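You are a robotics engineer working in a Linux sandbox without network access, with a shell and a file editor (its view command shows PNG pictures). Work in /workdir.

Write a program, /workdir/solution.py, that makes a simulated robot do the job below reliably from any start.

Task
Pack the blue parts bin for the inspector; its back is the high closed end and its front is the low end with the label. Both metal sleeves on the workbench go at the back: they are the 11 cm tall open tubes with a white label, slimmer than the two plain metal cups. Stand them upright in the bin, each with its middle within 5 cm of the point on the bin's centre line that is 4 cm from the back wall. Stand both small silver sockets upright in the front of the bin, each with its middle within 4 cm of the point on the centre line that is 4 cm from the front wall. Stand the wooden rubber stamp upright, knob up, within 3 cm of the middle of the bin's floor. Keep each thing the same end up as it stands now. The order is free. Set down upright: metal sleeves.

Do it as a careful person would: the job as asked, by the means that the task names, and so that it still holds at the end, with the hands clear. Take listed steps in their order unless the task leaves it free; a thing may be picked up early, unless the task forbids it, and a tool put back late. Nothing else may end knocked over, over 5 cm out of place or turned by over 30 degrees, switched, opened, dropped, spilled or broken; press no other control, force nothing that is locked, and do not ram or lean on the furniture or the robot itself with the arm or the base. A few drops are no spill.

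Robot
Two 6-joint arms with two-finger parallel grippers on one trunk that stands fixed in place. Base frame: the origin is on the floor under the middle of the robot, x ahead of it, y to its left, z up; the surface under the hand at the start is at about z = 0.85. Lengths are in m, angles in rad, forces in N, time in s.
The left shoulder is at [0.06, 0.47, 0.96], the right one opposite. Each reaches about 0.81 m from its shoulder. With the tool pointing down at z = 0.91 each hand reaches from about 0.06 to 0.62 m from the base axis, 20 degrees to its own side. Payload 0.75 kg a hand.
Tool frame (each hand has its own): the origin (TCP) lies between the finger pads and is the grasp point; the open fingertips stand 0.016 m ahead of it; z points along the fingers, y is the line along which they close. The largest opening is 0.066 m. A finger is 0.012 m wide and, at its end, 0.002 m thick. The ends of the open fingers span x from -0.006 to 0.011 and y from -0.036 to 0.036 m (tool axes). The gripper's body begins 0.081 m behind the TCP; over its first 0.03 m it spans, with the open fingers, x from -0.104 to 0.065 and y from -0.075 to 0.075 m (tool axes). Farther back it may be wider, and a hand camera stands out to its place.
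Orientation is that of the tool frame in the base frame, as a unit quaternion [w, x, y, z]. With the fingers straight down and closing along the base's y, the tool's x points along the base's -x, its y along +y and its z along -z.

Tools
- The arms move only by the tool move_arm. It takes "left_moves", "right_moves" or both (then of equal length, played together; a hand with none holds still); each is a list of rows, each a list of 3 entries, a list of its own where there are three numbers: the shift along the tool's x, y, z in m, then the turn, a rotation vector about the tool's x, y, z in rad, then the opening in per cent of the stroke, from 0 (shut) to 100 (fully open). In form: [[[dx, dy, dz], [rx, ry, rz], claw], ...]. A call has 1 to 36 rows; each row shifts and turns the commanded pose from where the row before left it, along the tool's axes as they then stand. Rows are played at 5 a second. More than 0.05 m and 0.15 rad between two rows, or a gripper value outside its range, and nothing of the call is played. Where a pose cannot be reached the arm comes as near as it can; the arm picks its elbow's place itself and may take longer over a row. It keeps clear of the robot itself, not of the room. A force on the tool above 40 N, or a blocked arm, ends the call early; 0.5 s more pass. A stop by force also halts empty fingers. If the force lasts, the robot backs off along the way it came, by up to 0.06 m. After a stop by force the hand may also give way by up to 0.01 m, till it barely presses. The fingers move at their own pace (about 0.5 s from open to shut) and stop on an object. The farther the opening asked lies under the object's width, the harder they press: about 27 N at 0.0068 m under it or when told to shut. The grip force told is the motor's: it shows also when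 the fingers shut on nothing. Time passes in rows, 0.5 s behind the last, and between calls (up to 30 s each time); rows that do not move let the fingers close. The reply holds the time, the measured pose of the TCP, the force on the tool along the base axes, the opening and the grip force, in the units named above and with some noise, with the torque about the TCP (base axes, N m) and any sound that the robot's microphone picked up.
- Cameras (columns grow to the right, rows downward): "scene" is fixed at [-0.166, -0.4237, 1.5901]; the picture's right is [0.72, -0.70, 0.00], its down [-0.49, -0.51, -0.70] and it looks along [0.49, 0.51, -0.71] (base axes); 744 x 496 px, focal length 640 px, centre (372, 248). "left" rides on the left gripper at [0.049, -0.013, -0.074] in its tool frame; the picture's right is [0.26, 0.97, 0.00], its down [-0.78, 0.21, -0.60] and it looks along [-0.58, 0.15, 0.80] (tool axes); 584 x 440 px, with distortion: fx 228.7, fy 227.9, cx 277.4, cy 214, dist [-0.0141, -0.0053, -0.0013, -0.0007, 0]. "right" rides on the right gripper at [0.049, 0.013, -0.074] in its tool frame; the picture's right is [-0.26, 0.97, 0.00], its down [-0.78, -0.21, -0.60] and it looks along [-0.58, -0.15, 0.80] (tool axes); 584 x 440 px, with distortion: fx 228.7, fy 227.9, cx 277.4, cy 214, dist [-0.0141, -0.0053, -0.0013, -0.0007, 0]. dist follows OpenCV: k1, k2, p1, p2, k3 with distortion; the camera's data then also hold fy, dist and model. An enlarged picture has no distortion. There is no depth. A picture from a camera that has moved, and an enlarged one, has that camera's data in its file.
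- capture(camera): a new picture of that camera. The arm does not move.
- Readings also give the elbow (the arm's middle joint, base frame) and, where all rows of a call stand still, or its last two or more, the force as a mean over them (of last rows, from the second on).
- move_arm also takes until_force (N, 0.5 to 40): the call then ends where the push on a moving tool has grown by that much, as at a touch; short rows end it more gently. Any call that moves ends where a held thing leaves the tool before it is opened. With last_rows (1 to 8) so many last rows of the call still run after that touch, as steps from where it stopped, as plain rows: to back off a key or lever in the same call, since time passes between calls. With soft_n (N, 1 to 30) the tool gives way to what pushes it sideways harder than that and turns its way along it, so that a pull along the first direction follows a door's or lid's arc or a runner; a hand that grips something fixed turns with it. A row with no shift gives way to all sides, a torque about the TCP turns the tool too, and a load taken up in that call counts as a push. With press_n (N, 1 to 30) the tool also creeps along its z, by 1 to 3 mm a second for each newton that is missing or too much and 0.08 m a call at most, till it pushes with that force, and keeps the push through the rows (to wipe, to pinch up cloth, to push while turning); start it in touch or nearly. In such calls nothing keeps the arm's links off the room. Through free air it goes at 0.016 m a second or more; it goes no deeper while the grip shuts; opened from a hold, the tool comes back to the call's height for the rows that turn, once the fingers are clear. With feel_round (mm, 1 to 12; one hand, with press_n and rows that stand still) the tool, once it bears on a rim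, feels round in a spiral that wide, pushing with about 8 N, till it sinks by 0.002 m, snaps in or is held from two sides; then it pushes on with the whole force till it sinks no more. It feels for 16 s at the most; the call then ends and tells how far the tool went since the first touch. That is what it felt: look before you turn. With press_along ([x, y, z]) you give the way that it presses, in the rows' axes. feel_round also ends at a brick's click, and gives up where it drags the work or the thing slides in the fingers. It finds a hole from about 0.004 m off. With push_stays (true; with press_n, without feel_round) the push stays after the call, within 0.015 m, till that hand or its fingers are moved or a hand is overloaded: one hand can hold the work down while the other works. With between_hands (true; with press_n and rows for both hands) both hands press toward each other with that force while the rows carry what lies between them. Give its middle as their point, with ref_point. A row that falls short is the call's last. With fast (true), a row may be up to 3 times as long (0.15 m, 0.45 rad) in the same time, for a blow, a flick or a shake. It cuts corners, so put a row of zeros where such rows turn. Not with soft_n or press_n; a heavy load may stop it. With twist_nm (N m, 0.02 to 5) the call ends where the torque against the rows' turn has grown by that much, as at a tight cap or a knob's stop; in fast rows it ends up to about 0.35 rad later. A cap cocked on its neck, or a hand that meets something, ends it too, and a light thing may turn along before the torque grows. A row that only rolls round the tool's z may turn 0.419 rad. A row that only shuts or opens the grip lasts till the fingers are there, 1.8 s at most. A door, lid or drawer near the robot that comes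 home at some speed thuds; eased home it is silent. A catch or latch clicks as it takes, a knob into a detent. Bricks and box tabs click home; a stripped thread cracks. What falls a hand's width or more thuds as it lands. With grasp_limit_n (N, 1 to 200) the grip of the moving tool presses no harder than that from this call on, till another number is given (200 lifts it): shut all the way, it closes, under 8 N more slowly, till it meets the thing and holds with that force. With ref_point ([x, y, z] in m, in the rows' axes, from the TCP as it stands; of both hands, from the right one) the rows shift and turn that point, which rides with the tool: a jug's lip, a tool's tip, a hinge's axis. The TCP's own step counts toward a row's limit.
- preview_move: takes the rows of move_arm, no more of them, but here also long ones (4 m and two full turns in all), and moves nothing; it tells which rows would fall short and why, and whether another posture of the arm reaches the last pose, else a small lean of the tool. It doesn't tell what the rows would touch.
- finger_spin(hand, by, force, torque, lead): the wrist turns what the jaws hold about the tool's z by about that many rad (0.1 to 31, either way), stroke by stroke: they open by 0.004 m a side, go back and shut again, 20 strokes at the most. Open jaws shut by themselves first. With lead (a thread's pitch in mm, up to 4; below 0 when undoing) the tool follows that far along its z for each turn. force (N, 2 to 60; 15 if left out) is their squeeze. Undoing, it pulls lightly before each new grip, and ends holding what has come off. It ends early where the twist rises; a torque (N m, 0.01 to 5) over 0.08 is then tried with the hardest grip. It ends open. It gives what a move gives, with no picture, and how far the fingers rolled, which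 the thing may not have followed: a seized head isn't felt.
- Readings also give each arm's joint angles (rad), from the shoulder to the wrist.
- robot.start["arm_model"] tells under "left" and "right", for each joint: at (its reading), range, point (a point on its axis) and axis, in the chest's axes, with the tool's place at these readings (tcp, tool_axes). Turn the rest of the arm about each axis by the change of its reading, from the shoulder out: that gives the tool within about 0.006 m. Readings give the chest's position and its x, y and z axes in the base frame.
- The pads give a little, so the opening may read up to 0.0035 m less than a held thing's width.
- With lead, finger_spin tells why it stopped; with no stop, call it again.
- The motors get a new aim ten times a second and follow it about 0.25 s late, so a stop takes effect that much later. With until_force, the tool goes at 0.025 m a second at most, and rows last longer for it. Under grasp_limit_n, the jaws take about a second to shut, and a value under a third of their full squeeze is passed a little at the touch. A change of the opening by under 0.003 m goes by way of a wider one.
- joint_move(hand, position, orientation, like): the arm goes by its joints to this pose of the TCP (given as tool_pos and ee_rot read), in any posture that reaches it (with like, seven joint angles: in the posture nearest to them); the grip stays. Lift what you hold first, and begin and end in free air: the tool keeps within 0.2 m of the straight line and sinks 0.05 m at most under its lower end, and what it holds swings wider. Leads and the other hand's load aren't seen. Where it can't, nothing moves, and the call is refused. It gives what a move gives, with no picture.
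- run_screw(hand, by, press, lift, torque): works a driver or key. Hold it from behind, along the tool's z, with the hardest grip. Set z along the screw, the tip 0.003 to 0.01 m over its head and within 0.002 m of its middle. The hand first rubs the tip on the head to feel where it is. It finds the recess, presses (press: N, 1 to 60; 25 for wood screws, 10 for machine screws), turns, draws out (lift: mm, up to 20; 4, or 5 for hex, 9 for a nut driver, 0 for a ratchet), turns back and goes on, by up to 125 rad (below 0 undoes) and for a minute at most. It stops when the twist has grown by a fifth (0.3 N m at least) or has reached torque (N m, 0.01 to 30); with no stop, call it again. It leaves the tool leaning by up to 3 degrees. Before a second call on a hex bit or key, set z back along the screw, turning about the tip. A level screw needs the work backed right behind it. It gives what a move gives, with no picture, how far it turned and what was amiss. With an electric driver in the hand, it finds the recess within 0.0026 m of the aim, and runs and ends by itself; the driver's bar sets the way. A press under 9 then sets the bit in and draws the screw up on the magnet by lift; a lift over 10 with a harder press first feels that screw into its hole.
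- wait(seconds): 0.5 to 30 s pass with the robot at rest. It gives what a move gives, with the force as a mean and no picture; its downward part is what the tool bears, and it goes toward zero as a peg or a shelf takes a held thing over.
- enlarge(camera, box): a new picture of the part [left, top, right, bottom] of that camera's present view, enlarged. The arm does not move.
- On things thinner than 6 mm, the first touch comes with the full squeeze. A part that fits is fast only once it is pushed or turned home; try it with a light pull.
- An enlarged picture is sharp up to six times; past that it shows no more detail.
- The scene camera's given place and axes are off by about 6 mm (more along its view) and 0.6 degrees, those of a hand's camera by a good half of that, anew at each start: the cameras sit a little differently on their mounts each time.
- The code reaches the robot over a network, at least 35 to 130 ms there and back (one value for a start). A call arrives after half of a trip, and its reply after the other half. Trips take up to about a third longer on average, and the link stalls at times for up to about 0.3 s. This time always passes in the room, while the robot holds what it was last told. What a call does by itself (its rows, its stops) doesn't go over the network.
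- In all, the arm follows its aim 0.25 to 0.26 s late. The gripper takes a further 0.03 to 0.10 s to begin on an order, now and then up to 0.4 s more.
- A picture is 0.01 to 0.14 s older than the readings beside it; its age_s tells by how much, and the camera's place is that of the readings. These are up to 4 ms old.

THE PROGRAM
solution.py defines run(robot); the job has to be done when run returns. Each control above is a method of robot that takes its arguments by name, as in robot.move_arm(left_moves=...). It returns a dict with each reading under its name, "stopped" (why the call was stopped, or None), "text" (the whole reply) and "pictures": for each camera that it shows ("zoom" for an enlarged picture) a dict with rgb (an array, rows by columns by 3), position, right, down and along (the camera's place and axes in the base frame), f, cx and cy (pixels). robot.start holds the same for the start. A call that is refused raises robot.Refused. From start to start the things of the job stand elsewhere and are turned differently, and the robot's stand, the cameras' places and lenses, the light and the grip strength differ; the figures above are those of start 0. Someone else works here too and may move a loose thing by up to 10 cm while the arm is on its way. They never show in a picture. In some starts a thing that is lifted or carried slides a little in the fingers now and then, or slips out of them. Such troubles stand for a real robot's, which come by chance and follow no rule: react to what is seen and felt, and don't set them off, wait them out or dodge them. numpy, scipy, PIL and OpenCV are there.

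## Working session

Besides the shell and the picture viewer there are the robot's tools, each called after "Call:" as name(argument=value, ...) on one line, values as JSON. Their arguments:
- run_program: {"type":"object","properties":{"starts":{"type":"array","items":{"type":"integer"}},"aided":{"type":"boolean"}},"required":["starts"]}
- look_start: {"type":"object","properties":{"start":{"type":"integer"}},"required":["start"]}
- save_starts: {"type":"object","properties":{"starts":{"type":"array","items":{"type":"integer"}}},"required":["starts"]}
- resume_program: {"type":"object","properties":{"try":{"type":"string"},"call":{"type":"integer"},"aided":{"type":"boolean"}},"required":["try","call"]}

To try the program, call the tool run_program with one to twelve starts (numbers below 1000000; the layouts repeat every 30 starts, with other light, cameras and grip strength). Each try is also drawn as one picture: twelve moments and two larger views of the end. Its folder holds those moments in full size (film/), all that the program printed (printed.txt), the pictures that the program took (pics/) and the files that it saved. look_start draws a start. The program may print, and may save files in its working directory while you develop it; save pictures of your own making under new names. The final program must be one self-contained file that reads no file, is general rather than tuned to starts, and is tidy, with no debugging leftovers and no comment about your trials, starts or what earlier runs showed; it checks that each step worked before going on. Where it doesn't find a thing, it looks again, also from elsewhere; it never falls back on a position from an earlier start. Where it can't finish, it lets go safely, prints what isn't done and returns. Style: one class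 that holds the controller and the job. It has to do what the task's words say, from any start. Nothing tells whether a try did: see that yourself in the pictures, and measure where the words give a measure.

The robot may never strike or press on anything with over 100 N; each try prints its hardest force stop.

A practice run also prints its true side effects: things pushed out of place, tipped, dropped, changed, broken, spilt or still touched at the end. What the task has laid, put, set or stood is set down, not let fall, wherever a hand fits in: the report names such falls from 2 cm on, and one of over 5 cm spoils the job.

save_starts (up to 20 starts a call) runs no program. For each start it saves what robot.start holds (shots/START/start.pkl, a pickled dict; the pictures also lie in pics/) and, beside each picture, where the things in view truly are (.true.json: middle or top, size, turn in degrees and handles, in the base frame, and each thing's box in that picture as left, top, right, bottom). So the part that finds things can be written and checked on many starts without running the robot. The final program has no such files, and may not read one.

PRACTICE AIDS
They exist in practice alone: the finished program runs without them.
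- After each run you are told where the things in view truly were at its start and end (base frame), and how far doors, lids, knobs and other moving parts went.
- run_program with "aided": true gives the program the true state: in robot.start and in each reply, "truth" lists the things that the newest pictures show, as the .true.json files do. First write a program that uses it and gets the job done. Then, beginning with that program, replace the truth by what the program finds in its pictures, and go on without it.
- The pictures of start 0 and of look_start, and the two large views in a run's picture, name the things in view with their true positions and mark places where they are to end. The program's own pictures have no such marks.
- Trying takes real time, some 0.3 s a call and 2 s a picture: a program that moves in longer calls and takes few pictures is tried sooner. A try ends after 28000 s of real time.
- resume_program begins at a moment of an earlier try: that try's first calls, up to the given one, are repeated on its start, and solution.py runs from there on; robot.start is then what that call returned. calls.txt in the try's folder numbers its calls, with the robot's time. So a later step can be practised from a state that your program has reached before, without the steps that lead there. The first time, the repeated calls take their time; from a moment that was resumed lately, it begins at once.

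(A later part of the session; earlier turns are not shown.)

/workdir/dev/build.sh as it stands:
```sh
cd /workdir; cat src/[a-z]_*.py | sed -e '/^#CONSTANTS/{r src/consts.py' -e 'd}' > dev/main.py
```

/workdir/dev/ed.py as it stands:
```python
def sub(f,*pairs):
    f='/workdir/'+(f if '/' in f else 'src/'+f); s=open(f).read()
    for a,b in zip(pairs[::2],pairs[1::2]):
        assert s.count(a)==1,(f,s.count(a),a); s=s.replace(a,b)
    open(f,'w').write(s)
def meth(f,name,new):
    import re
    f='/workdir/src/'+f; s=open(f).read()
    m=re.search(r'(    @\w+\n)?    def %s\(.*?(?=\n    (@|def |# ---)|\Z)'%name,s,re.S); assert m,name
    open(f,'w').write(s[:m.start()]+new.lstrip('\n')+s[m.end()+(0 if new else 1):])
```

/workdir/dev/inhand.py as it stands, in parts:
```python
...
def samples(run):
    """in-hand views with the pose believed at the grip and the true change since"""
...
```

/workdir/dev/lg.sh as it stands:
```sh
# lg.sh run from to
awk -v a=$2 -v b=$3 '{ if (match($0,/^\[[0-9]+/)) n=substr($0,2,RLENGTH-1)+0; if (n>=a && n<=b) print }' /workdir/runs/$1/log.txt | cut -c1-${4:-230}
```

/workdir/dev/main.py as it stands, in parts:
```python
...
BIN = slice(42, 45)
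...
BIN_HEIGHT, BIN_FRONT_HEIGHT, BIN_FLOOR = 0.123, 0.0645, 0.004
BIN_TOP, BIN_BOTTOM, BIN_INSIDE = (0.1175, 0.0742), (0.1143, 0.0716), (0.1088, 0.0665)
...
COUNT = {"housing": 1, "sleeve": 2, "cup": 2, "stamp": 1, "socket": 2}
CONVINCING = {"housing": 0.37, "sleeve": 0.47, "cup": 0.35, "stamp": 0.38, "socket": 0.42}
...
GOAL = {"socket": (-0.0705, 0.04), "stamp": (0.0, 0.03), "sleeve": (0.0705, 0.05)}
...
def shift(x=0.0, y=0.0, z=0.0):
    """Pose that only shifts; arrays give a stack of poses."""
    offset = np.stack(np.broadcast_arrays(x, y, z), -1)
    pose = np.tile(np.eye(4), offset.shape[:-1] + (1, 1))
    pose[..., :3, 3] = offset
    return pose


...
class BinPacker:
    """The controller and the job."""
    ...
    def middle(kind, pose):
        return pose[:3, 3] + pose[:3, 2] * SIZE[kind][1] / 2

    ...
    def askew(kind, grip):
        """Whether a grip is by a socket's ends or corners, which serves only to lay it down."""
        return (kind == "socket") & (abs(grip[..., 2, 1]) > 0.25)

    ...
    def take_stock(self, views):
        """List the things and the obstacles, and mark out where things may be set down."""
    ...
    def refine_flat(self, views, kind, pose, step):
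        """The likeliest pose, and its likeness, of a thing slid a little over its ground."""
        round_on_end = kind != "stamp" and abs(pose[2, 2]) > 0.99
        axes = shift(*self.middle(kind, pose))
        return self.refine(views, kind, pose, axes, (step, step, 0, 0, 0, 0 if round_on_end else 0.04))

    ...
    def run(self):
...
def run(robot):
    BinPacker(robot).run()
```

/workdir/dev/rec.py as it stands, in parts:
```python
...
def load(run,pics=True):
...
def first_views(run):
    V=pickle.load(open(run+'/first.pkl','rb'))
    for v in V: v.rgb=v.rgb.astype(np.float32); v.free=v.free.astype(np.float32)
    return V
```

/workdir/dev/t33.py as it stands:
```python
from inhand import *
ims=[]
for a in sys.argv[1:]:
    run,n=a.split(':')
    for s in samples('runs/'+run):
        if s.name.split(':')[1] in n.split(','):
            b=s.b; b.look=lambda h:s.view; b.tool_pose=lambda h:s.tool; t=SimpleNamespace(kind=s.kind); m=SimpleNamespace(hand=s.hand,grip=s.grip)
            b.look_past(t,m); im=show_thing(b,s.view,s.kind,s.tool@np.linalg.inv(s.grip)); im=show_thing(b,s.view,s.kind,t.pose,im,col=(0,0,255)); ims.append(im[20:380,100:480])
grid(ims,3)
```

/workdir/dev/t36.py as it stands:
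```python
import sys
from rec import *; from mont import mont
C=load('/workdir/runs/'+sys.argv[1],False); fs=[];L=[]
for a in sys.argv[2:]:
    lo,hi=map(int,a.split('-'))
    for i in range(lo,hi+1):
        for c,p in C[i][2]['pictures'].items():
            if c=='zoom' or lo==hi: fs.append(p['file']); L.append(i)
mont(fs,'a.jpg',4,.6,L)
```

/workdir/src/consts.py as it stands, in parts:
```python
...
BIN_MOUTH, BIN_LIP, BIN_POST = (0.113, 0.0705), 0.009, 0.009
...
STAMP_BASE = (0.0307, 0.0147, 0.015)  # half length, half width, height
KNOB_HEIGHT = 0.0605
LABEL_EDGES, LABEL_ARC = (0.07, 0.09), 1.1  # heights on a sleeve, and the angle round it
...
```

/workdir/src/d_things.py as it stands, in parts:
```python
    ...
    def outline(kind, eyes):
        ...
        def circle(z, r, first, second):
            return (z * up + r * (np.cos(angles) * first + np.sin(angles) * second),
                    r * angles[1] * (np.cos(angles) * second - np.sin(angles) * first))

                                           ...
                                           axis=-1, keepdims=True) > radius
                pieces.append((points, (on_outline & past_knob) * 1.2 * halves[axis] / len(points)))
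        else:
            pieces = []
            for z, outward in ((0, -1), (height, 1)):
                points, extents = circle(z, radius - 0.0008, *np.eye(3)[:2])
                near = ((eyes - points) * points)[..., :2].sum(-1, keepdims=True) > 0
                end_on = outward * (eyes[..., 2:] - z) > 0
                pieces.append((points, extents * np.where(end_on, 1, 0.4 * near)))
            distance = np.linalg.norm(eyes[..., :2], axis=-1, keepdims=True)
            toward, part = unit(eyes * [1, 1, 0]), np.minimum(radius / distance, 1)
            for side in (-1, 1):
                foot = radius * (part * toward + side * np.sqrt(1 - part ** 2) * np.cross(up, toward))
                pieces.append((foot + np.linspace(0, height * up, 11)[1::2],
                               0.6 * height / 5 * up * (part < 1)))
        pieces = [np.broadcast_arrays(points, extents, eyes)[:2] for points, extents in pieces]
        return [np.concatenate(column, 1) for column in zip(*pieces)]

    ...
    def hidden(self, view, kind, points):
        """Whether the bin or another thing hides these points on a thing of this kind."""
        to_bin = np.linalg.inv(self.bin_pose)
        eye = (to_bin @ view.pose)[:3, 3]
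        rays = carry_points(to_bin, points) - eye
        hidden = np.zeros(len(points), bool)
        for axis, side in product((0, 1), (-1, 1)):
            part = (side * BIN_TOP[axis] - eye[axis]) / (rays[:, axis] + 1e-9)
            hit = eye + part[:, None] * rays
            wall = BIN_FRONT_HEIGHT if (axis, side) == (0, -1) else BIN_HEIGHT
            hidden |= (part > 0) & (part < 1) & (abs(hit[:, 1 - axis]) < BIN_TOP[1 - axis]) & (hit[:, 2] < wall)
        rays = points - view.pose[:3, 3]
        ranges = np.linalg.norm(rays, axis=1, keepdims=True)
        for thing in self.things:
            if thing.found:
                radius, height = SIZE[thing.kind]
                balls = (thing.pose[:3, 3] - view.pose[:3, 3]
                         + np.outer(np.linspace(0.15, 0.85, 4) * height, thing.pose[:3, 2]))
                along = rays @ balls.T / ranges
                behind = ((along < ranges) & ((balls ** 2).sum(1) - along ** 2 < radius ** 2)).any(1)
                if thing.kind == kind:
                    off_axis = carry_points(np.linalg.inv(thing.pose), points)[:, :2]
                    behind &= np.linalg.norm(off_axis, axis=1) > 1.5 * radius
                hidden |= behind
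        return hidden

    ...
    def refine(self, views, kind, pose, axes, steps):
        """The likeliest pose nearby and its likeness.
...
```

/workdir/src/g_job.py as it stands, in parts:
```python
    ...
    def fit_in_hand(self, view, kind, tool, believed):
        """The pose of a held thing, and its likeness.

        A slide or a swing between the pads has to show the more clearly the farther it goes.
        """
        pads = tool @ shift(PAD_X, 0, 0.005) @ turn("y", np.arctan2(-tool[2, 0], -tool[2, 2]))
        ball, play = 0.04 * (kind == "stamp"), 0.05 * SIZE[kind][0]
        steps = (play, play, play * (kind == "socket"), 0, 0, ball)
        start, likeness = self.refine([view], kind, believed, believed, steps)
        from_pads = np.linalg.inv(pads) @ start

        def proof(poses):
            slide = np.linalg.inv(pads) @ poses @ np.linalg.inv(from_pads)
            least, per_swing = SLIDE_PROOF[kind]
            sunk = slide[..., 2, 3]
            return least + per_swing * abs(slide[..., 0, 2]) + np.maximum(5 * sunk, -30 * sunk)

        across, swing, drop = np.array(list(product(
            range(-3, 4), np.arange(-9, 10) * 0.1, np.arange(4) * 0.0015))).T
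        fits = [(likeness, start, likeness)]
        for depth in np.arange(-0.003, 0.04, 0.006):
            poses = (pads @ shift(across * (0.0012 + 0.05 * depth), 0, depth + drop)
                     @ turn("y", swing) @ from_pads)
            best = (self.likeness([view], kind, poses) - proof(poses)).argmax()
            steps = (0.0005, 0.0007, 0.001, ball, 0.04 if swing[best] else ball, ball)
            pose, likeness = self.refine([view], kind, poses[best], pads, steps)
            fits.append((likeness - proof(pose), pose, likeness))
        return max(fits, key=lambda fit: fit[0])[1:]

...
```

```bash
cd /workdir; sh dev/lg.sh 021_start110 240 400 220 | grep -v -e ' lift True' ; echo; sh dev/lg.sh 021_start119 200 350 200 | grep -v -e ' lift True' -e 'lower True' -e search
```

```text
[240 t342] PLAN sleeve right cost 4.4 pitch 22 to bin(45,-34) up 1
[243 t351]  review 0.82 sleeve(439,-383,905) err(-2,-1,0) T0
[245 t354]  lower True 0.105 (0,0,4)(0,2,1) [2.5, 1.1, 7.5] 2.3
[246 t354]  review 0.81 sleeve(439,-383,905) err(-2,-1,0) T0
[248 t356]  lower True 0.058 (0,0,0)(0,-1,0) [3.5, 0.9, 6.8] 2.1
[249 t356]  review 0.86 sleeve(438,-382,905) err(-3,-0,0) T0
[253 t362]  lower True 0 (0,0,0)(0,1,-1)(0,0,0)(0,0,0) [2.4, 1.7, 7.5] 2.5
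[254 t363]  gap 0 -> 59.4 [2.4, 1.7, 7.5] foot 0 tilt 0
  !! call 260 t 371.8 ['heard: thud', 'stopped in row 8 (right hand): the held thing left the tool; the commanded pose is now the measured one']
[260 t372] ** bring failed sleeve
[266 t381]  review 0.71 stamp(337,-93,893) err(-1,-2,0) T0 | 0.58 socket(392,-125,868) err(-0,-1,0) T0 | 0.74 socket(383,-83,868) err(-0,-3,0) T0
[266 t381]   search sleeve False 3 0.17 0.73(294,-151) 0.39(244,-172) 0.31(443,-127) 0.29(355,-146) 0.29(472,-181)
[266 t381]   search sleeve True 3 0.17 0.56(254,-131) 0.53(484,-254) 0.47(207,-113) 0.43(516,-328) 0.42(362,-115)
[275 t392]   search sleeve False 3 0.05 0.18(511,-299) 0.17(487,-242) 0.15(433,-243) 0.10(450,-301)
[275 t392]   search sleeve True 3 0.05 0.57(484,-253) 0.36(527,-306) 0.31(461,-311) 0.28(431,-233)
[275 t392]   close sleeve(484,-253,879) tilt90 err(-3,-1,-6) T84 0.58 0.44 0.50
[275 t392] **  examine False (484,-254,879)  True
[284 t403]   search sleeve False 3 0.05 0.15(452,-266) 0.14(497,-333) 0.08(431,-356) 0.05(397,-283)
[284 t403]   search sleeve True 3 0.05 0.44(486,-262) 0.34(462,-332) 0.17(399,-272) 0.08(412,-334)
[284 t403]   close sleeve(462,-332,879) tilt90 err(-25,-80,-6) T84 0.45 0.40 0.34
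[284 t403] **  examine False (452,-308,879)  True
[293 t413]   search sleeve False 3 0.05 0.21(476,-178) 0.15(458,-246) 0.10(508,-248) 0.04(536,-180)
[293 t413]   search sleeve True 3 0.05 0.50(484,-253) 0.26(510,-169) 0.20(449,-202) 0.15(537,-243)
[293 t413]   close sleeve(484,-253,879) tilt90 err(-3,-1,-6) T84 0.56 0.57 0.51
[293 t413]   ends -0.00
[296 t417]   close sleeve(484,-253,879) tilt90 err(-3,-1,-6) T84 0.41
[296 t417]   ends 0.04
[296 t417]  examine True (497,-196,879) sleeve(484,-253,879) tilt90 err(-3,-1,-6) T84 False
[296 t417] ** find_again True sleeve(484,-253,879) tilt90 err(-3,-1,-6) T84
[296 t417] PLAN sleeve right cost 31.2 pitch -70 to (360,-335) up 0
[298 t426]  review 0.60 sleeve(482,-254,879) tilt90 err(-5,-2,-6) T84 | 0.62 stamp(337,-93,893) err(-1,-2,0) T0
[300 t428]  lower True 0.105 (3,-1,1)(3,0,-3) [19.7, 7.9, 5.0] 1.5
[301 t428]  review 0.63 sleeve(482,-253,879) tilt90 err(-4,-2,-6) T84
[303 t431]  lower True 0.058 (0,1,-4)(0,0,2) [17.3, 7.5, 4.1] 1.9
[304 t431]  review 0.66 sleeve(482,-253,879) tilt90 err(-4,-1,-6) T84
[308 t436]  lower True 0 (0,0,3)(0,1,2)(0,0,1)(0,0,0) [5.8, 1.5, 5.2] 2.5
[309 t438]  gap 0 -> 57.2 [5.8, 1.5, 5.2] foot -11 tilt 84
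[316 t448] **  in hand (-2,6,3) 12 deg sleeve(372,-393,1031) tilt101 err(-4,1,1) T105
[316 t448]  review 
[316 t448] replan sleeve right cost 36.3 pitch -82 to (360,-335) up 0
[318 t456]  in hand (-2,-2,-0) 0 deg sleeve(366,-390,1039) tilt90 err(-6,0,-0) T94
[318 t456]  review 
[318 t456] replan sleeve right cost 36.3 pitch -82 to (390,-275) up 0
[324 t470]  lower True 0.035 (2,-1,2)(0,0,2)(0,1,-1)(0,1,0)(0,0,-1) [3.3, 2.0, 4.1] 1.4
[325 t470]  in hand (2,2,0) 0 deg sleeve(402,-330,914) tilt90 err(-2,-1,-0) T94
[331 t477]  lower True -0.012 (1,-1,0)(-1,1,1)(0,1,1)(0,0,0)(1,0,4)(3,0,5) [2.4, -1.3, 17.1] 6.6
[333 t479]  gap 66 -> 64.0 [8.6, 3.7, 9.1] foot -2 tilt 90
[337 t483]  review 0.78 sleeve(396,-331,879) tilt90 err(-2,-1,0) T90
[348 t494]   search sleeve False 3 0.05 0.15(378,-307) 0.12(430,-350) 0.12(344,-366) 0.10(431,-298)
[348 t494]   search sleeve True 3 0.05 0.68(397,-331) 0.26(446,-381) 0.26(357,-307) 0.25(439,-301)
[348 t494]   close sleeve(397,-331,879) tilt90 err(-2,-1,0) T90 0.59 0.62 0.76
[348 t494]   ends 0.26
[348 t494]  examine True (396,-331,879) sleeve(397,-331,879) tilt90 err(-2,-1,0) T90 True
[348 t494] PLAN sleeve right cost 15.3 pitch 35 to bin(50,-34) up 1
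[350 t505]  review 
[352 t507]  lower True 0.105 (-1,-2,0)(0,0,2) [2.1, -1.2, 6.7] 1.7
[353 t507]  review 
[355 t510]  lower True 0.058 (0,1,1)(0,1,-2) [2.8, 0.1, 6.7] 1.9
[356 t510]  review 0.85 sleeve(398,-329,879) tilt90 err(-1,1,0) T90
[360 t515]  lower True 0 (1,0,0)(0,0,1)(0,0,-1)(0,0,1) [4.1, -1.5, 6.5] 2.1
[361 t517]  gap 0 -> 59.3 [4.1, -1.5, 6.5] foot -7 tilt 90
[368 t529]  in hand (1,1,0) 0 deg sleeve(277,-89,1071) err(1,-4,-1) T7
[368 t529]  bin True 0.86 [30] (-1,0,-8)
[368 t529]  review 
[368 t529] replan sleeve right cost 3.1 pitch 35 to bin(50,-34) up 1
[374 t537]  lower True 0.035 (2,0,3)(1,1,0)(1,0,5)(-1,0,-2)(-3,3,0)(-1,1,-2) [-0.4, 4.1, 4.0] 1.9
[375 t537]  in hand (-1,4,-0) 0 deg sleeve(276,-86,941) err(-5,5,-7) T20
[380 t542]  lower True -0.012 (2,-1,0)(1,-1,0)(1,0,0)(0,1,2)(-1,2,6) [3.0, 4.0, 15.7] 5.9
[382 t545]  gap 66 -> 66.0 [-1.2, 2.0, 7.3] foot 2 tilt 12
[386 t549]  review 0.26 sleeve(272,-85,909) err(-3,-7,0) T0 | 0.26 sleeve(288,-154,909) err(-7,0,0) T0 | 0.00 stamp(336,-93,893) err(-1,-2,0) T0
[386 t549] ** lost sleeve(274,-83,909) err(-1,-5,0) T0
[386 t549] ** lost sleeve(294,-152,909) err(-0,3,0) T0
[386 t549] ** lost stamp(336,-93,893) err(-1,-2,0) T0
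[395 t559]  bin True 0.92 [110, 84, 113] (-11,14,6)
[395 t559] ** bin True (-11,14,6)
[395 t559]  review 0.71 socket(380,-109,868) err(-1,0,0) T0 | 0.69 socket(373,-67,868) err(-0,-1,0) T0
[395 t559]   search stamp False 3 0.17 0.67(326,-76) 0.36(208,-179) 0.23(319,-103) 0.20(233,-204) 0.09(226,50)
[395 t559]   search stamp True 3 0.17 0.37(328,-78) 0.36(358,-69) 0.35(340,-42) 0.35(226,-195) 0.34(317,-56)

[200 t292]  gap 66 -> 65.8 [9.0, -11.9, 2.4] foot 4 tilt 0
[204 t297]  review 0.89 sleeve(278,-18,909) err(-2,-1,0) T0 | 0.68 stamp(350,-4,893) err(-0,-0,0) T0
[206 t299] PLAN sleeve right cost 4.4 pitch 22 to bin(45,-34) up 1
[209 t308]  review 0.83 sleeve(463,-280,905) err(-3,2,0) T0 | 0.60 socket(391,10,868) err(-1,-1,0) T0
[212 t311]  review 0.87 sleeve(463,-280,905) err(-3,1,0) T0 | 0.27 socket(394,7,868) err(2,-4,0) T0
[212 t311] ** lost socket(391,11,868) err(-1,0,0) T0
[212 t311] ** take failed sleeve
[220 t326]  bin True 0.72 [107, 103, 147] (0,0,3)
[220 t326]  review 0.86 sleeve(280,-17,909) err(0,0,0) T0 | 0.78 stamp(350,-5,893) err(0,-1,0) T0
[229 t339]   close socket(390,11,868) err(-2,-1,0) T0 0.71 0.86 0.87
[229 t339]   close socket(395,6,863) tilt90 err(3,-5,-5) T0 0.26 0.42 0.46
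[229 t339]   close socket(388,23,863) tilt90 err(-4,12,-5) T0 0.23 0.27
[229 t339]   ends 0.44
[229 t339]  examine True (391,10,868) socket(390,11,868) err(-2,-1,0) T0 True
[229 t339] ** find_again True socket(390,11,868) err(-2,-1,0) T0
[229 t339] PLAN sleeve right cost 4.6 pitch 22 to bin(45,-34) up 1
[232 t348]  review 0.85 sleeve(466,-281,905) err(-2,-1,0) T0 | 0.58 socket(391,11,868) err(-1,-1,0) T0
[235 t352]  review 0.80 sleeve(465,-282,905) err(-2,-1,0) T0 | 0.34 socket(393,7,868) err(1,-4,0) T0
[235 t352] ** lost socket(390,11,868) err(-2,-1,0) T0
[235 t352] ** take failed sleeve
[243 t366]  bin True 0.70 [107, 102, 147] (-0,0,1)
[243 t366]  review 0.85 sleeve(280,-14,909) err(0,3,0) T0 | 0.78 stamp(350,-6,893) err(0,-2,0) T0
[252 t379]   close socket(391,11,868) err(-1,-0,0) T0 0.72 0.86 0.87
[252 t379]   close socket(387,6,863) tilt90 err(-5,-5,-5) T0 0.46 0.41 0.36
[252 t379]   close socket(391,19,863) tilt90 err(-1,8,-5) T0 0.31 0.25
[252 t379]   ends 0.42
[252 t379]  examine True (391,10,868) socket(391,11,868) err(-1,-0,0) T0 True
[252 t379] ** find_again True socket(391,11,868) err(-1,-0,0) T0
[252 t379] PLAN sleeve right cost 5.0 pitch -27 to bin(45,-34) up 1
[255 t387]  review 
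[258 t390]  review 
[261 t393]  review 0.82 sleeve(464,-282,905) err(-3,-1,0) T0
[266 t399]  gap 0 -> 58.6 [4.4, -0.3, 6.0] foot 0 tilt 0
  !! call 269 t 404.4 ['stopped in row 3 (right hand): the held thing left the tool; the commanded pose is now the measured one']
[269 t404]  lift False (-3,-2,-12)(-1,0,-3)(1,-1,4)
[276 t414]  review 
[285 t426]   close sleeve(521,-197,879) tilt90 err(-1,-0,-9) T90 0.71 0.59 0.72
[285 t426]   ends 0.04
[288 t431]   close sleeve(521,-197,879) tilt90 err(-1,-0,-9) T90 0.42
[288 t431]   ends 0.00
[288 t431]  examine True (523,-196,879) sleeve(521,-197,879) tilt90 err(-1,-0,-9) T90 False
[288 t431] ** find_again True sleeve(521,-197,879) tilt90 err(-1,-0,-9) T90
[288 t431] PLAN sleeve right cost 36.1 pitch -90 to (358,-318) up 0
[290 t442]  review 
[293 t446]  review 0.73 sleeve(521,-195,879) tilt90 err(-1,1,-9) T90
[296 t448]  review 0.77 sleeve(525,-193,879) tilt90 err(3,4,-9) T90
[301 t456]  gap 0 -> 55.2 [5.3, 4.8, 5.5] foot -1 tilt 90
[308 t466] **  in hand (2,10,4) 4 deg sleeve(344,-258,1043) tilt95 err(-10,10,-2) T88
[308 t466]  review 
[308 t466] replan sleeve right cost 42.6 pitch -94 to (358,-318) up 0
[314 t481]  in hand (-1,-0,-0) 0 deg sleeve(339,-265,915) tilt90 err(-10,11,-2) T83
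[322 t490]  gap 66 -> 63.2 [-6.7, -4.7, 1.6] foot -11 tilt 90
[326 t495]  review 0.35 sleeve(332,-272,879) tilt90 err(-17,3,0) T90
[326 t495] ** lost sleeve(330,-270,879) tilt90 err(-18,5,0) T90
[337 t508]   close sleeve(345,-274,879) tilt90 err(-3,1,0) T90 0.65 0.68 0.71
[337 t508]   ends 0.00
[340 t512]   close sleeve(345,-274,879) tilt90 err(-3,1,0) T90 0.87
[340 t512]   ends -0.08
[340 t512]  examine True (330,-270,879) sleeve(345,-274,879) tilt90 err(-3,1,0) T90 False
[340 t512] PLAN sleeve right cost 20.5 pitch 40 to (390,-180) up 1
[342 t524]  review 
[345 t527]  review 
[348 t530]  review 0.90 sleeve(344,-274,879) tilt90 err(-4,1,0) T90
```

```bash
cd /workdir; python dev/t33.py 021_start110:368,375 021_start120:184; cp dev/a.jpg dev/b.jpg; cd dev; sed -i 's/mont(fs,.a.jpg.,4,.6,L)/mont(fs,"a.jpg",min(4,len(fs)),.6 if len(fs)>4 else .85,L)/' t36.py;  python t36.py 021_start119 209-209 212-212 235-235 279-279
```

```text
(no output)
```

View /workdir/dev/a.jpg

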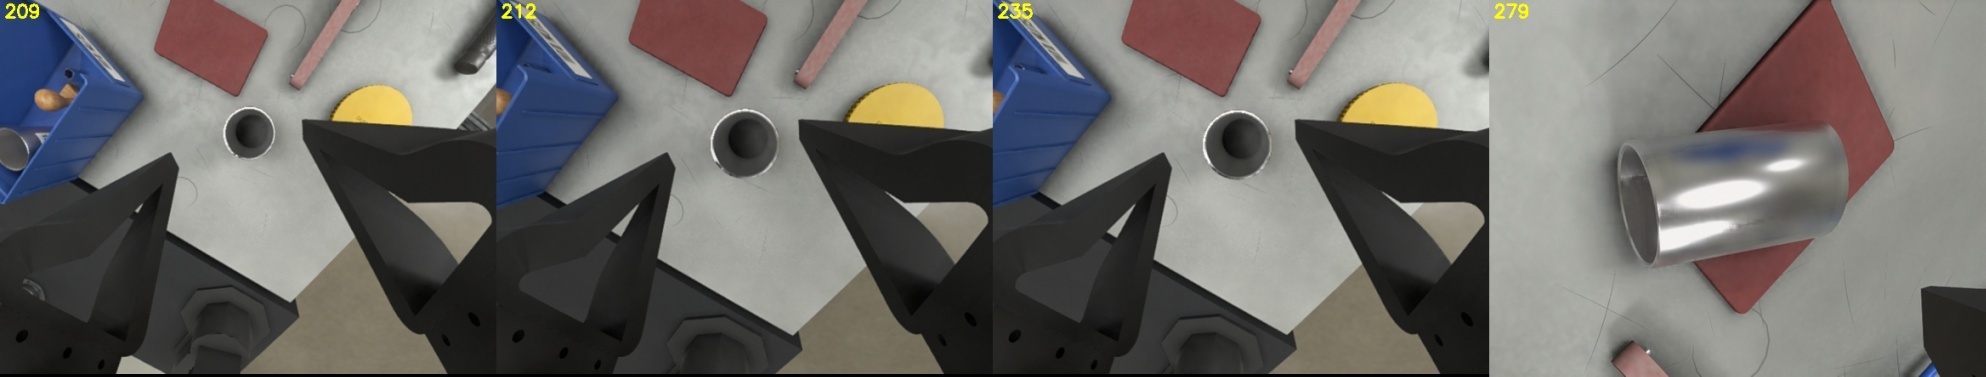

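View /workdir/dev/b.jpg

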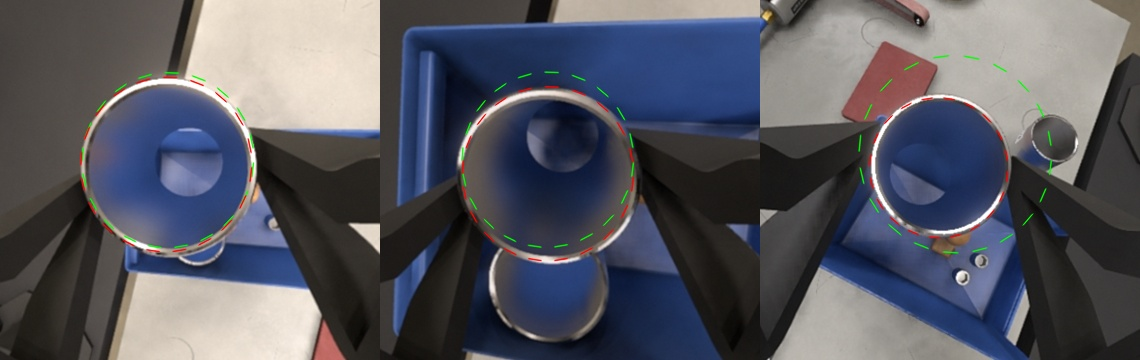

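```bash
cd /workdir; cat > dev/t37.py <<'E'
from inhand import *
import os
def prep(run):
    f='/tmp/ih_'+run[5:]+'.pkl'
    if not os.path.exists(f):
        S=samples(run)
        for s in S: s.b=None; s.view.edges=None; s.view.rgb=s.view.rgb.astype(np.uint8)
        pickle.dump(S,open(f,'wb'))
    return pickle.load(open(f,'rb'))
st=pickle.load(open('shots/0/start.pkl','rb'))
def one(run):
    o=[]; b=BinPacker(SimpleNamespace(start=st)); b.estimate[BIN]=[5,5,0]
    for s in prep(run):
        s.view.rgb=s.view.rgb.astype(np.float32); bel=s.tool@np.linalg.inv(s.grip); t0=time.time()
        pose,l=b.fit_in_hand(s.view,s.kind,s.tool,bel)
        if l<CONVINCING[s.kind] or b.askew(s.kind,s.grip): pose=bel
        tl=lambda p:np.degrees(np.arccos(np.clip(p[2,2],-1,1)))
        o.append((s.name,s.kind,s.slide,b.middle(s.kind,pose)-b.middle(s.kind,bel),s.tilt,tl(pose),tl(bel),l,time.time()-t0))
    return o
if __name__=='__main__':
    from multiprocessing import Pool
    R=[x for o in Pool(2).map(one,[r for a in sys.argv[1:] for r in sorted(glob.glob('runs/%s*'%a)) if r not in('runs/017_start3','runs/017_start33','runs/017_start0')],1) for x in o]
    print(len(R),'time %.2f'%np.mean([r[-1] for r in R]))
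    for kind in GOAL:
        E=np.array([min(abs(r[4]-r[5]),abs(180-r[4]-r[5])) for r in R if r[1]==kind]); print(kind,len(E),'rms %.2f'%np.sqrt((E**2).mean()),'>4:',(E>4).sum(),'>8:',(E>8).sum(),'min l %.2f'%np.percentile([r[7] for r in R if r[1]==kind],2))
        for (n,k,sl,d,tt,t,tb,l,_),e in zip([r for r in R if r[1]==kind],E):
            if e>5 or abs(d-sl)[2]>.009: print('  ',n,'true',(sl*1e3).round(),tt,'est',(d*1e3).round(),'%.0f (believed %.0f) %.2f'%(t,tb,l))
E
time python dev/t37.py 018 019 020 021
```

```text
716 time 0.25
socket 286 rms 1.67 >4: 13 >8: 1 min l 0.53
   018_start73:147 true [-1.  0. -0.] 7 est [-1.  1. -2.] 0 (believed 0) 0.68
   018_start73:153 true [ 0. -1. -1.] 7 est [-0.  1. -2.] 1 (believed 1) 0.70
   019_start3:149 true [-1. -1. -5.] 83 est [0. 0. 0.] 89 (believed 89) 0.64
   019_start3:155 true [-0. -1. -5.] 83 est [0. 0. 0.] 90 (believed 90) 0.66
   019_start69:100 true [ 0.  0. -0.] 89 est [ 5.  4. -1.] 96 (believed 90) 0.76
   020_start101:70 true [-0. -2. -2.] 7 est [ 1.  0. -1.] 0 (believed 0) 0.56
   020_start96:137 true [-1.  1. -1.] 6 est [ 1.  2. -1.] 0 (believed 0) 0.86
   020_start96:143 true [-1. -0. -1.] 6 est [ 0. -0.  2.] 0 (believed 0) 0.78
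   021_start112:109 true [-4. -4.  2.] 6 est [-1. -0. -0.] 1 (believed 1) 0.80
   021_start114:151 true [-0.  1. -1.] 1 est [-0. -1. -1.] 10 (believed 0) 0.77
stamp 176 rms 1.50 >4: 5 >8: 0 min l 0.62
   019_start3:330 true [ 3. -3.  4.] 3 est [ 1.  1. -0.] 10 (believed 10) 0.64
   021_start114:191 true [ 0.  1. -0.] 0 est [-4.  0. -0.] 7 (believed 0) 0.82
sleeve 254 rms 2.59 >4: 6 >8: 3 min l 0.67
   020_start91:487 true [-9. -5.  4.] 17 est [ 1. -1. -5.] 11 (believed 15) 0.94
   020_start96:264 true [-4.  2. -8.] 97 est [0. 4. 9.] 126 (believed 98) 0.88
   020_start96:270 true [-5.  0. -7.] 88 est [-1. -3. -3.] 106 (believed 106) 0.62
   021_start110:368 true [-11.  -5.  -3.] 7 est [-0. -2.  0.] 0 (believed 0) 0.89
   021_start110:375 true [-13.   2.   3.] 20 est [ 1. -4.  0.] 0 (believed 0) 0.85
real	2m32.822s
user	4m50.745s
sys	0m8.975s
```

```bash
cd /workdir/dev; python - <<'E'
from ed import *
sub('d_things.py',"""                pieces.append((points, extents * np.where(end_on, 1, 0.4 * near)))
""","""                pieces.append((points, extents * np.where(end_on, 1, 0.4 * near)))
                if kind == "sleeve":
                    points, extents = circle(z, SLEEVE_BORE, *np.eye(3)[:2])
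                    exits = points + (eyes - points) * height / (abs(eyes[..., 2:] - z) + 1e-6)
                    through = np.linalg.norm(exits[..., :2], axis=-1, keepdims=True) < SLEEVE_BORE
                    pieces.append((points, extents * (through & ~end_on)))
""",
"""            wall = BIN_FRONT_HEIGHT if (axis, side) == (0, -1) else BIN_HEIGHT
            hidden |= (part > 0) & (part < 1) & (abs(hit[:, 1 - axis]) < BIN_TOP[1 - axis]) & (hit[:, 2] < wall)
""","""            from_corner = BIN_TOP[1 - axis] - abs(hit[:, 1 - axis])
            low = ((axis, side) == (0, -1)) & (from_corner > BIN_POST + 0.006)
            wall = np.where(low, BIN_FRONT_HEIGHT, BIN_HEIGHT) + 0.002
            hidden |= (part > 0) & (part < 1) & (from_corner > 0) & (hit[:, 2] < wall)
""")
sub('consts.py',"KNOB_HEIGHT = 0.0605","KNOB_HEIGHT, SLEEVE_BORE = 0.0605, 0.0275")
sub('g_job.py',"range(-3, 4), np.arange(-9, 10) * 0.1, np.arange(4) * 0.0015))).T","range(-3, 4), np.arange(-22, 23) * 0.04, np.arange(4) * 0.0015))).T")
E
cd ..; sh dev/build.sh; cat > dev/t38.py <<'E'
from t37 import *
b=BinPacker(SimpleNamespace(start=st)); b.estimate[BIN]=[5,5,0]
S=[s for r in sorted(glob.glob('runs/021*')) for s in prep(r) if s.kind=='sleeve']
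for s in S: s.view.rgb=s.view.rgb.astype(np.float32)
for bore in (.0255,.0265,.027,.0275,.028,.0285):
    main.SLEEVE_BORE=bore
    L=[b.refine([s.view],'sleeve',p,p@shift(z=.09),(.001,.001,.001,.02,.02,0))[1] for s in S[::2] for p in [s.tool@np.linalg.inv(s.grip)]]
    print(bore,np.mean(L))
E
python dev/t38.py
```

```text
0.0255 0.7491863938897956
0.0265 0.7776256096171551
0.027 0.7850238294877394
0.0275 0.7856832798287054
0.028 0.7798135011468155
0.0285 0.7672918813542159
```

```bash
cd /workdir; sed -i 's/0.0605, 0.0275/0.0605, 0.0273/' src/consts.py; sh dev/build.sh; time python dev/t37.py 018 019 020 021
```

```text
716 time 0.33
socket 286 rms 1.64 >4: 13 >8: 0 min l 0.53
   018_start73:147 true [-1.  0. -0.] 7 est [-1.  1. -2.] 0 (believed 0) 0.68
   018_start73:153 true [ 0. -1. -1.] 7 est [-0.  1. -2.] 1 (believed 1) 0.70
   019_start3:149 true [-1. -1. -5.] 83 est [0. 0. 0.] 89 (believed 89) 0.64
   019_start3:155 true [-0. -1. -5.] 83 est [0. 0. 0.] 90 (believed 90) 0.66
   019_start69:100 true [ 0.  0. -0.] 89 est [ 4.  3. -0.] 96 (believed 90) 0.76
   020_start101:70 true [-0. -2. -2.] 7 est [ 1.  0. -1.] 0 (believed 0) 0.56
   020_start96:137 true [-1.  1. -1.] 6 est [ 1.  2. -1.] 0 (believed 0) 0.86
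   020_start96:143 true [-1. -0. -1.] 6 est [ 0. -0.  2.] 0 (believed 0) 0.78
   021_start112:109 true [-4. -4.  2.] 6 est [-1. -0. -0.] 1 (believed 1) 0.80
   021_start114:151 true [-0.  1. -1.] 1 est [-0.  1. -2.] 8 (believed 0) 0.77
stamp 176 rms 1.56 >4: 7 >8: 0 min l 0.62
   019_start3:330 true [ 3. -3.  4.] 3 est [ 1.  1. -0.] 10 (believed 10) 0.64
   021_start112:188 true [-1. -2.  1.] 6 est [-2.  0. -0.] 0 (believed 0) 0.78
   021_start114:191 true [ 0.  1. -0.] 0 est [-4.  0. -0.] 7 (believed 0) 0.82
sleeve 254 rms 1.18 >4: 2 >8: 1 min l 0.65
   020_start91:259 true [-3. -1. -5.] 1 est [2. 0. 4.] 0 (believed 0) 0.85
   020_start96:270 true [-5.  0. -7.] 88 est [-1. -3. -3.] 106 (believed 106) 0.62
real	1m58.884s
user	3m51.588s
sys	0m2.757s
```

```bash
cd /workdir; cat > dev/t39.py <<'E'
from off import *
from rec import first_views
def one(run):
    S=sorted(int(f.split('_')[-1][:-4]) for f in glob.glob(run+'/state_*.pkl'))
    b=BinPacker.__new__(BinPacker); b.__dict__.update(pickle.load(open(f'{run}/state_{S[0]}.pkl','rb'))); V=first_views(run); old=b.things; b.things=[]
    log={}; se=b.search
    def search(v,k,*a): r=se(v,k,*a); log[k]=r; return r
    b.search=search; b.take_stock(V); o=run[5:]
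    d=max(min(np.linalg.norm((t.pose-u.pose)[:3,3]) for u in old if u.kind==t.kind) if t.found else 9 for t in b.parts)
    o+=' d%.1f '%(d*1e3)
    for k in ('sleeve','stamp','socket'): o+=' |'+k[:2]+' '+' '.join('%.2f'%l+('/%.2f'%b.refine_flat(V,'cup',p,.004)[1] if k=='sleeve' else '') for l,p in log[k][:COUNT[k]+2])
    return o
if __name__=='__main__':
    from multiprocessing import Pool
    for o in Pool(2).imap(one,[r for a in sys.argv[1:] for r in sorted(glob.glob('runs/%s*'%a))]): print(o)
E
time python dev/t39.py 020 021
```

```text
020_start100 d0.9  |sl 0.74/0.32 0.67/0.32 0.39/0.51 0.34/0.40 |st 0.63 0.16 0.15 |so 0.63 0.58 0.29 0.26
020_start101 d0.4  |sl 0.73/0.32 0.63/0.25 0.44/0.55 0.39/0.44 |st 0.69 0.22 0.17 |so 0.73 0.63 0.33 0.30
020_start102 d0.4  |sl 0.74/0.37 0.73/0.30 0.45/0.55 0.40/0.46 |st 0.63 0.29 0.11 |so 0.74 0.74 0.48 0.27
020_start103 d0.8  |sl 0.64/0.31 0.63/0.37 0.46/0.56 0.39/0.43 |st 0.67 0.17 0.12 |so 0.77 0.67 0.29 0.28
020_start104 d0.4  |sl 0.63/0.29 0.63/0.32 0.44/0.55 0.40/0.44 |st 0.63 0.20 0.20 |so 0.73 0.72 0.33 0.29
020_start105 d0.5  |sl 0.70/0.30 0.67/0.35 0.44/0.53 0.37/0.42 |st 0.61 0.19 0.17 |so 0.78 0.68 0.27 0.26
020_start107 d0.0  |sl 0.74/0.27 0.57/0.25 0.43/0.52 0.36/0.43 |st 0.70 0.14 0.13 |so 0.75 0.73 0.24 0.23
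020_start108 d0.0  |sl 0.71/0.31 0.63/0.36 0.45/0.51 0.38/0.43 |st 0.67 0.16 0.13 |so 0.78 0.67 0.36 0.30
020_start109 d2.3  |sl 0.75/0.31 0.68/0.29 0.46/0.58 0.36/0.44 |st 0.62 0.19 0.08 |so 0.75 0.73 0.29 0.27
020_start61 d0.3  |sl 0.75/0.33 0.67/0.32 0.43/0.52 0.39/0.44 |st 0.69 0.15 0.14 |so 0.76 0.72 0.30 0.29
020_start91 d0.2  |sl 0.78/0.36 0.70/0.32 0.47/0.56 0.40/0.47 |st 0.69 0.13 0.10 |so 0.77 0.73 0.32 0.31
020_start96 d0.9  |sl 0.73/0.29 0.71/0.31 0.41/0.55 0.34/0.41 |st 0.74 0.17 0.08 |so 0.76 0.70 0.34 0.28
021_start110 d0.0  |sl 0.71/0.27 0.67/0.28 0.48/0.61 0.43/0.49 |st 0.59 0.12 0.08 |so 0.76 0.62 0.28 0.27
021_start111 d0.0  |sl 0.70/0.32 0.65/0.32 0.44/0.59 0.37/0.47 |st 0.64 0.17 0.13 |so 0.69 0.67 0.28 0.27
021_start112 d1.6  |sl 0.74/0.32 0.56/0.37 0.43/0.56 0.34/0.41 |st 0.63 0.13 0.12 |so 0.68 0.65 0.28 0.27
021_start113 d2.4  |sl 0.74/0.35 0.73/0.32 0.44/0.57 0.35/0.39 |st 0.66 0.22 0.21 |so 0.70 0.68 0.31 0.30
021_start114 d1.0  |sl 0.72/0.31 0.72/0.32 0.42/0.54 0.38/0.44 |st 0.70 0.26 0.11 |so 0.75 0.67 0.37 0.31
021_start115 d1.3  |sl 0.73/0.29 0.72/0.35 0.43/0.53 0.37/0.42 |st 0.69 0.11 0.10 |so 0.77 0.68 0.31 0.29
021_start116 d0.4  |sl 0.76/0.32 0.74/0.35 0.41/0.57 0.32/0.40 |st 0.60 0.14 0.10 |so 0.73 0.63 0.31 0.25
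021_start117 d0.4  |sl 0.67/0.30 0.64/0.32 0.44/0.54 0.37/0.39 |st 0.63 0.16 0.16 |so 0.72 0.64 0.27 0.26
021_start118 d0.4  |sl 0.76/0.34 0.71/0.40 0.45/0.60 0.40/0.47 |st 0.66 0.14 0.12 |so 0.80 0.76 0.32 0.30
021_start119 d0.5  |sl 0.73/0.28 0.66/0.32 0.40/0.56 0.39/0.42 |st 0.55 0.19 0.15 |so 0.77 0.71 0.32 0.30
021_start120 d0.9  |sl 0.73/0.35 0.65/0.32 0.41/0.54 0.40/0.45 |st 0.69 0.20 0.18 |so 0.76 0.61 0.32 0.29
021_start121 d0.8  |sl 0.76/0.30 0.66/0.32 0.44/0.54 0.39/0.43 |st 0.68 0.16 0.15 |so 0.73 0.71 0.31 0.28
real	3m42.933s
user	7m4.147s
sys	0m2.399s
```

```bash
cd /workdir; cat dev/build.sh; grep -n '.\{101,\}' src/*.py | cut -c1-175; python - <<'E'
import re,ast
s=open('/workdir/dev/main.py').read()
for n in set(re.findall(r'\b[A-Z][A-Z_]{2,}\b',s))|set(re.findall(r'def (\w+)',s)):
    if len(re.findall(r'\b'+n+r'\b',s))<2: print('unused',n)
t=ast.parse(s)
for f in ast.walk(t):
    if isinstance(f,ast.FunctionDef):
        st={n.id for n in ast.walk(f) if isinstance(n,ast.Name) and isinstance(n.ctx,ast.Store)}|{a.arg for a in f.args.args}
        ld={n.id for n in ast.walk(f) if isinstance(n,ast.Name) and isinstance(n.ctx,ast.Load)}
        if st-ld-{'_'}: print(f.name,st-ld-{'_'})
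print([f.name for f in ast.walk(t) if isinstance(f,ast.FunctionDef) and not ast.get_docstring(f)])
E
```

```text
cd /workdir; cat src/[a-z]_*.py | sed -e '/^#CONSTANTS/{r src/consts.py' -e 'd}' > dev/main.py
src/b_motion.py:135:        """Stop pressing: command the pose that the hand has got to, with a lead fit for free air."""
src/b_motion.py:165:        way = self.eased(hand, self.between(hand, start, pose, parts[1:] if load is None else parts))
src/c_pictures.py:32:                                       self.told_mount[camera] @ nudge(self.estimate[MOUNT[camera]]))
src/c_pictures.py:77:        wrist = (shift(*SHOULDER[hand]) @ turn("z", heading) @ turn("y", -rise) @ shift(span))[:3, 3]
src/c_pictures.py:94:        points, ahead = [(first + (parts + lead) * (last - first)).reshape(-1, 3) for lead in (0, 0.1)]
src/c_pictures.py:105:        brightness = np.percentile([view.rgb.mean(2) for view in views], 75, axis=0).astype(np.float32)
src/c_pictures.py:134:            corners = np.repeat([[-1, -1], [1, -1], [1, 1], [-1, 1]], 4, 0) * np.subtract(half, radius)
src/c_pictures.py:144:        faces += [[foot[15], foot[0], low[0], low[15]], [low[15], low[0], label[1], label[0]], label]
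src/c_pictures.py:167:        one, other = [((fences @ (rays + way * aside).T) > 0).all(1).any(0) for way in (1e-5, -1e-5)]
src/c_pictures.py:173:        pixels, ahead, beside = [self.project(view, carry_points(frame, (shape.points + step)[seen]))
src/c_pictures.py:197:        fitting[on_floor] = (blue[on_floor, 12:] > 0.25) & (blue[on_floor, :-12] > 0.15) & (reach < 10)
src/c_pictures.py:199:        merit = contrast * (fitting & free[:, :-12] & free[:, 12:]) * np.exp(-0.25 * (steps / reach) ** 2)
src/c_pictures.py:237:        miss, *moved = [((self.project(view, points, pose) - found) * normals).sum(1) for pose in poses]
src/c_pictures.py:265:            votes = cv2.resize(votes, None, fx=1 / shrink, fy=1 / shrink, interpolation=cv2.INTER_AREA)
src/c_pictures.py:267:            pixels = (((pixels + 0.5) / shrink - 0.5) * 16).astype(np.int32).reshape(len(places), -1, 4, 2)
src/consts.py:37:         "stamp": ((-0.016, -0.008), (-0.011, 0, 0.011)), "sleeve": ((0.045, 0.05), (-0.034, 0.034))}
src/d_things.py:56:                foot = radius * (part * toward + side * np.sqrt(1 - part ** 2) * np.cross(up, toward))
src/d_things.py:70:                     ((radius, GROOVE, 16, 0), (HEX_CORNER, height, 6, 1), (SQUARE_CORNER, 0, 4, -1))]
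src/d_things.py:102:                behind = ((along < ranges) & ((balls ** 2).sum(1) - along ** 2 < radius ** 2)).any(1)
src/d_things.py:131:                dx, dy = np.moveaxis((extents[..., :2] - flat * extents[..., 2:]) / depth * view.focal, -1, 0)
src/d_things.py:134:                fit = (((dx * dx - dy * dy) * edge[..., 0] + 2 * dx * dy * edge[..., 1]) / length).sum(1)
src/d_things.py:171:        return turn("z", np.arange(0, np.pi, 0.26 if kind == "socket" else 0.13)) @ shift(z=radius) @ flat
src/d_things.py:190:            scores[:, np.linalg.norm((places - places[place])[:, :2, 3], axis=1) < 1.7 * radius] = -1
src/e_plan.py:86:        cost = np.minimum((0.008 / np.maximum(clearance, 0.001)) ** 2, np.maximum(40 - 12000 * clearance, 16))
src/e_plan.py:98:            styles += [(self.end_for_end(kind) @ pose, cost) for pose, cost in styles if pose[2, 2] > -0.85]
src/e_plan.py:103:                       for skew, pitch in product(HEADINGS, PITCHES[2:-2:2]) if abs(np.cos(skew)) > 0.1]
src/e_plan.py:130:        way = np.array([self.above(hand, place, grips, height) for height in (0, 0.06, 0.11, CARRY)])
src/e_plan.py:137:        costs += (lean[0] / 0.03) ** 2 + (lean[2] / 0.2) ** 2 + (slant / 0.7) ** 2 + (sideways / 0.25) ** 2
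src/e_plan.py:144:        costs += np.minimum(heights.min(1) / 0.001 - 1, 0) ** 2 + np.where(heights.min(1) < -0.004, np.inf, 0)
src/e_plan.py:158:        for (arm, hand), (number, place), gap in product(enumerate(HANDS), enumerate(places), np.unique(gaps)):
src/e_plan.py:224:                rolls = self.joints(hand, np.array([place, thing.pose])[:, None, None] @ grips)[..., 5]
src/e_plan.py:251:        if direct.cost < picks.min() + (at_slots + style_costs).min() + REGRIP * max(thing.moves - 4, 1):
src/f_look.py:58:        corners = np.array(list(product((-1, 1), (-1, 1), (0,)))) * np.r_[np.subtract(BIN_TOP, 0.03), 0]
src/f_look.py:80:        return self.refine(views, kind, pose, axes, (step, step, 0, 0, 0, 0 if round_on_end else 0.04))
src/f_look.py:85:        plain = (sample(view.free, self.project(view, points)[None])[0] > 0.99) & ~self.hidden(view, kind, points)
src/f_look.py:86:        return plain.mean() > 0.72 and np.linalg.norm(points.mean(0) - view.pose[:3, 3]) < 0.002 * view.focal[0]
src/f_look.py:89:        """Check the parts in plain sight: one that isn't there is lost, one close by is measured."""
src/f_look.py:91:            showing = [view for view in views if thing.found and self.shows(view, thing.kind, thing.pose)]
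src/f_look.py:94:                pose, likeness = self.refine_flat(showing, thing.kind, thing.pose, 0.0015 + 0.005 * aside)
src/f_look.py:132:        found.sort(key=lambda sighting: min(np.linalg.norm(sighting[1][:2, 3] - spot[:2]), 0.2) - sighting[0])
src/f_look.py:134:                if likeness > 0.7 * CONVINCING[thing.kind] and self.may_be(thing, views, likeness, pose)]
src/f_look.py:147:        scores = np.mean([self.likeness([view], kind, pose @ ways, self.marks) for view, pose, _ in fits], 0)
src/f_look.py:160:                           for pose in self.sightings(views, thing, spot, 1.7 * SIZE[thing.kind][0])]
src/f_look.py:173:            verdict = pose[:3, 2] @ (thing.pose[:3, 2] + 3 * (self.middle(thing.kind, pose) - thing.pose[:3, 3]) * (1, 1, 0))
src/f_look.py:184:            more = self.look_from(hand, spot, ROUND_A_SPOT) if 0 < reach < 1 else self.overview(hand)
src/g_job.py:97:        points = self.outline(thing.kind, (np.linalg.inv(thing.pose) @ view.pose)[None, :3, 3])[0][0]
src/g_job.py:111:        """Carry a held thing over its place, look, and choose the place anew. True if it is there."""
unused INTER_AREA
unused __init__
unused INTER_CUBIC
unused INTER_LINEAR
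unused BORDER_REPLICATE
search {'height'}
hands_by_distance {'self'}
['unit', 'blueness', 'is_wood', 'run', '__init__', 'stretch', 'motors', 'tool_pose', 'gap', 'bin_frame', 'bin_pose', 'middle', 'in_bin', 'prisms', 'width', 'open_gap', 'ground', 'is_packed', 'hands_by_distance', 'holds', 'pack', 'run', 'ring', 'relative', 'circle', 'along', 'proof']
```

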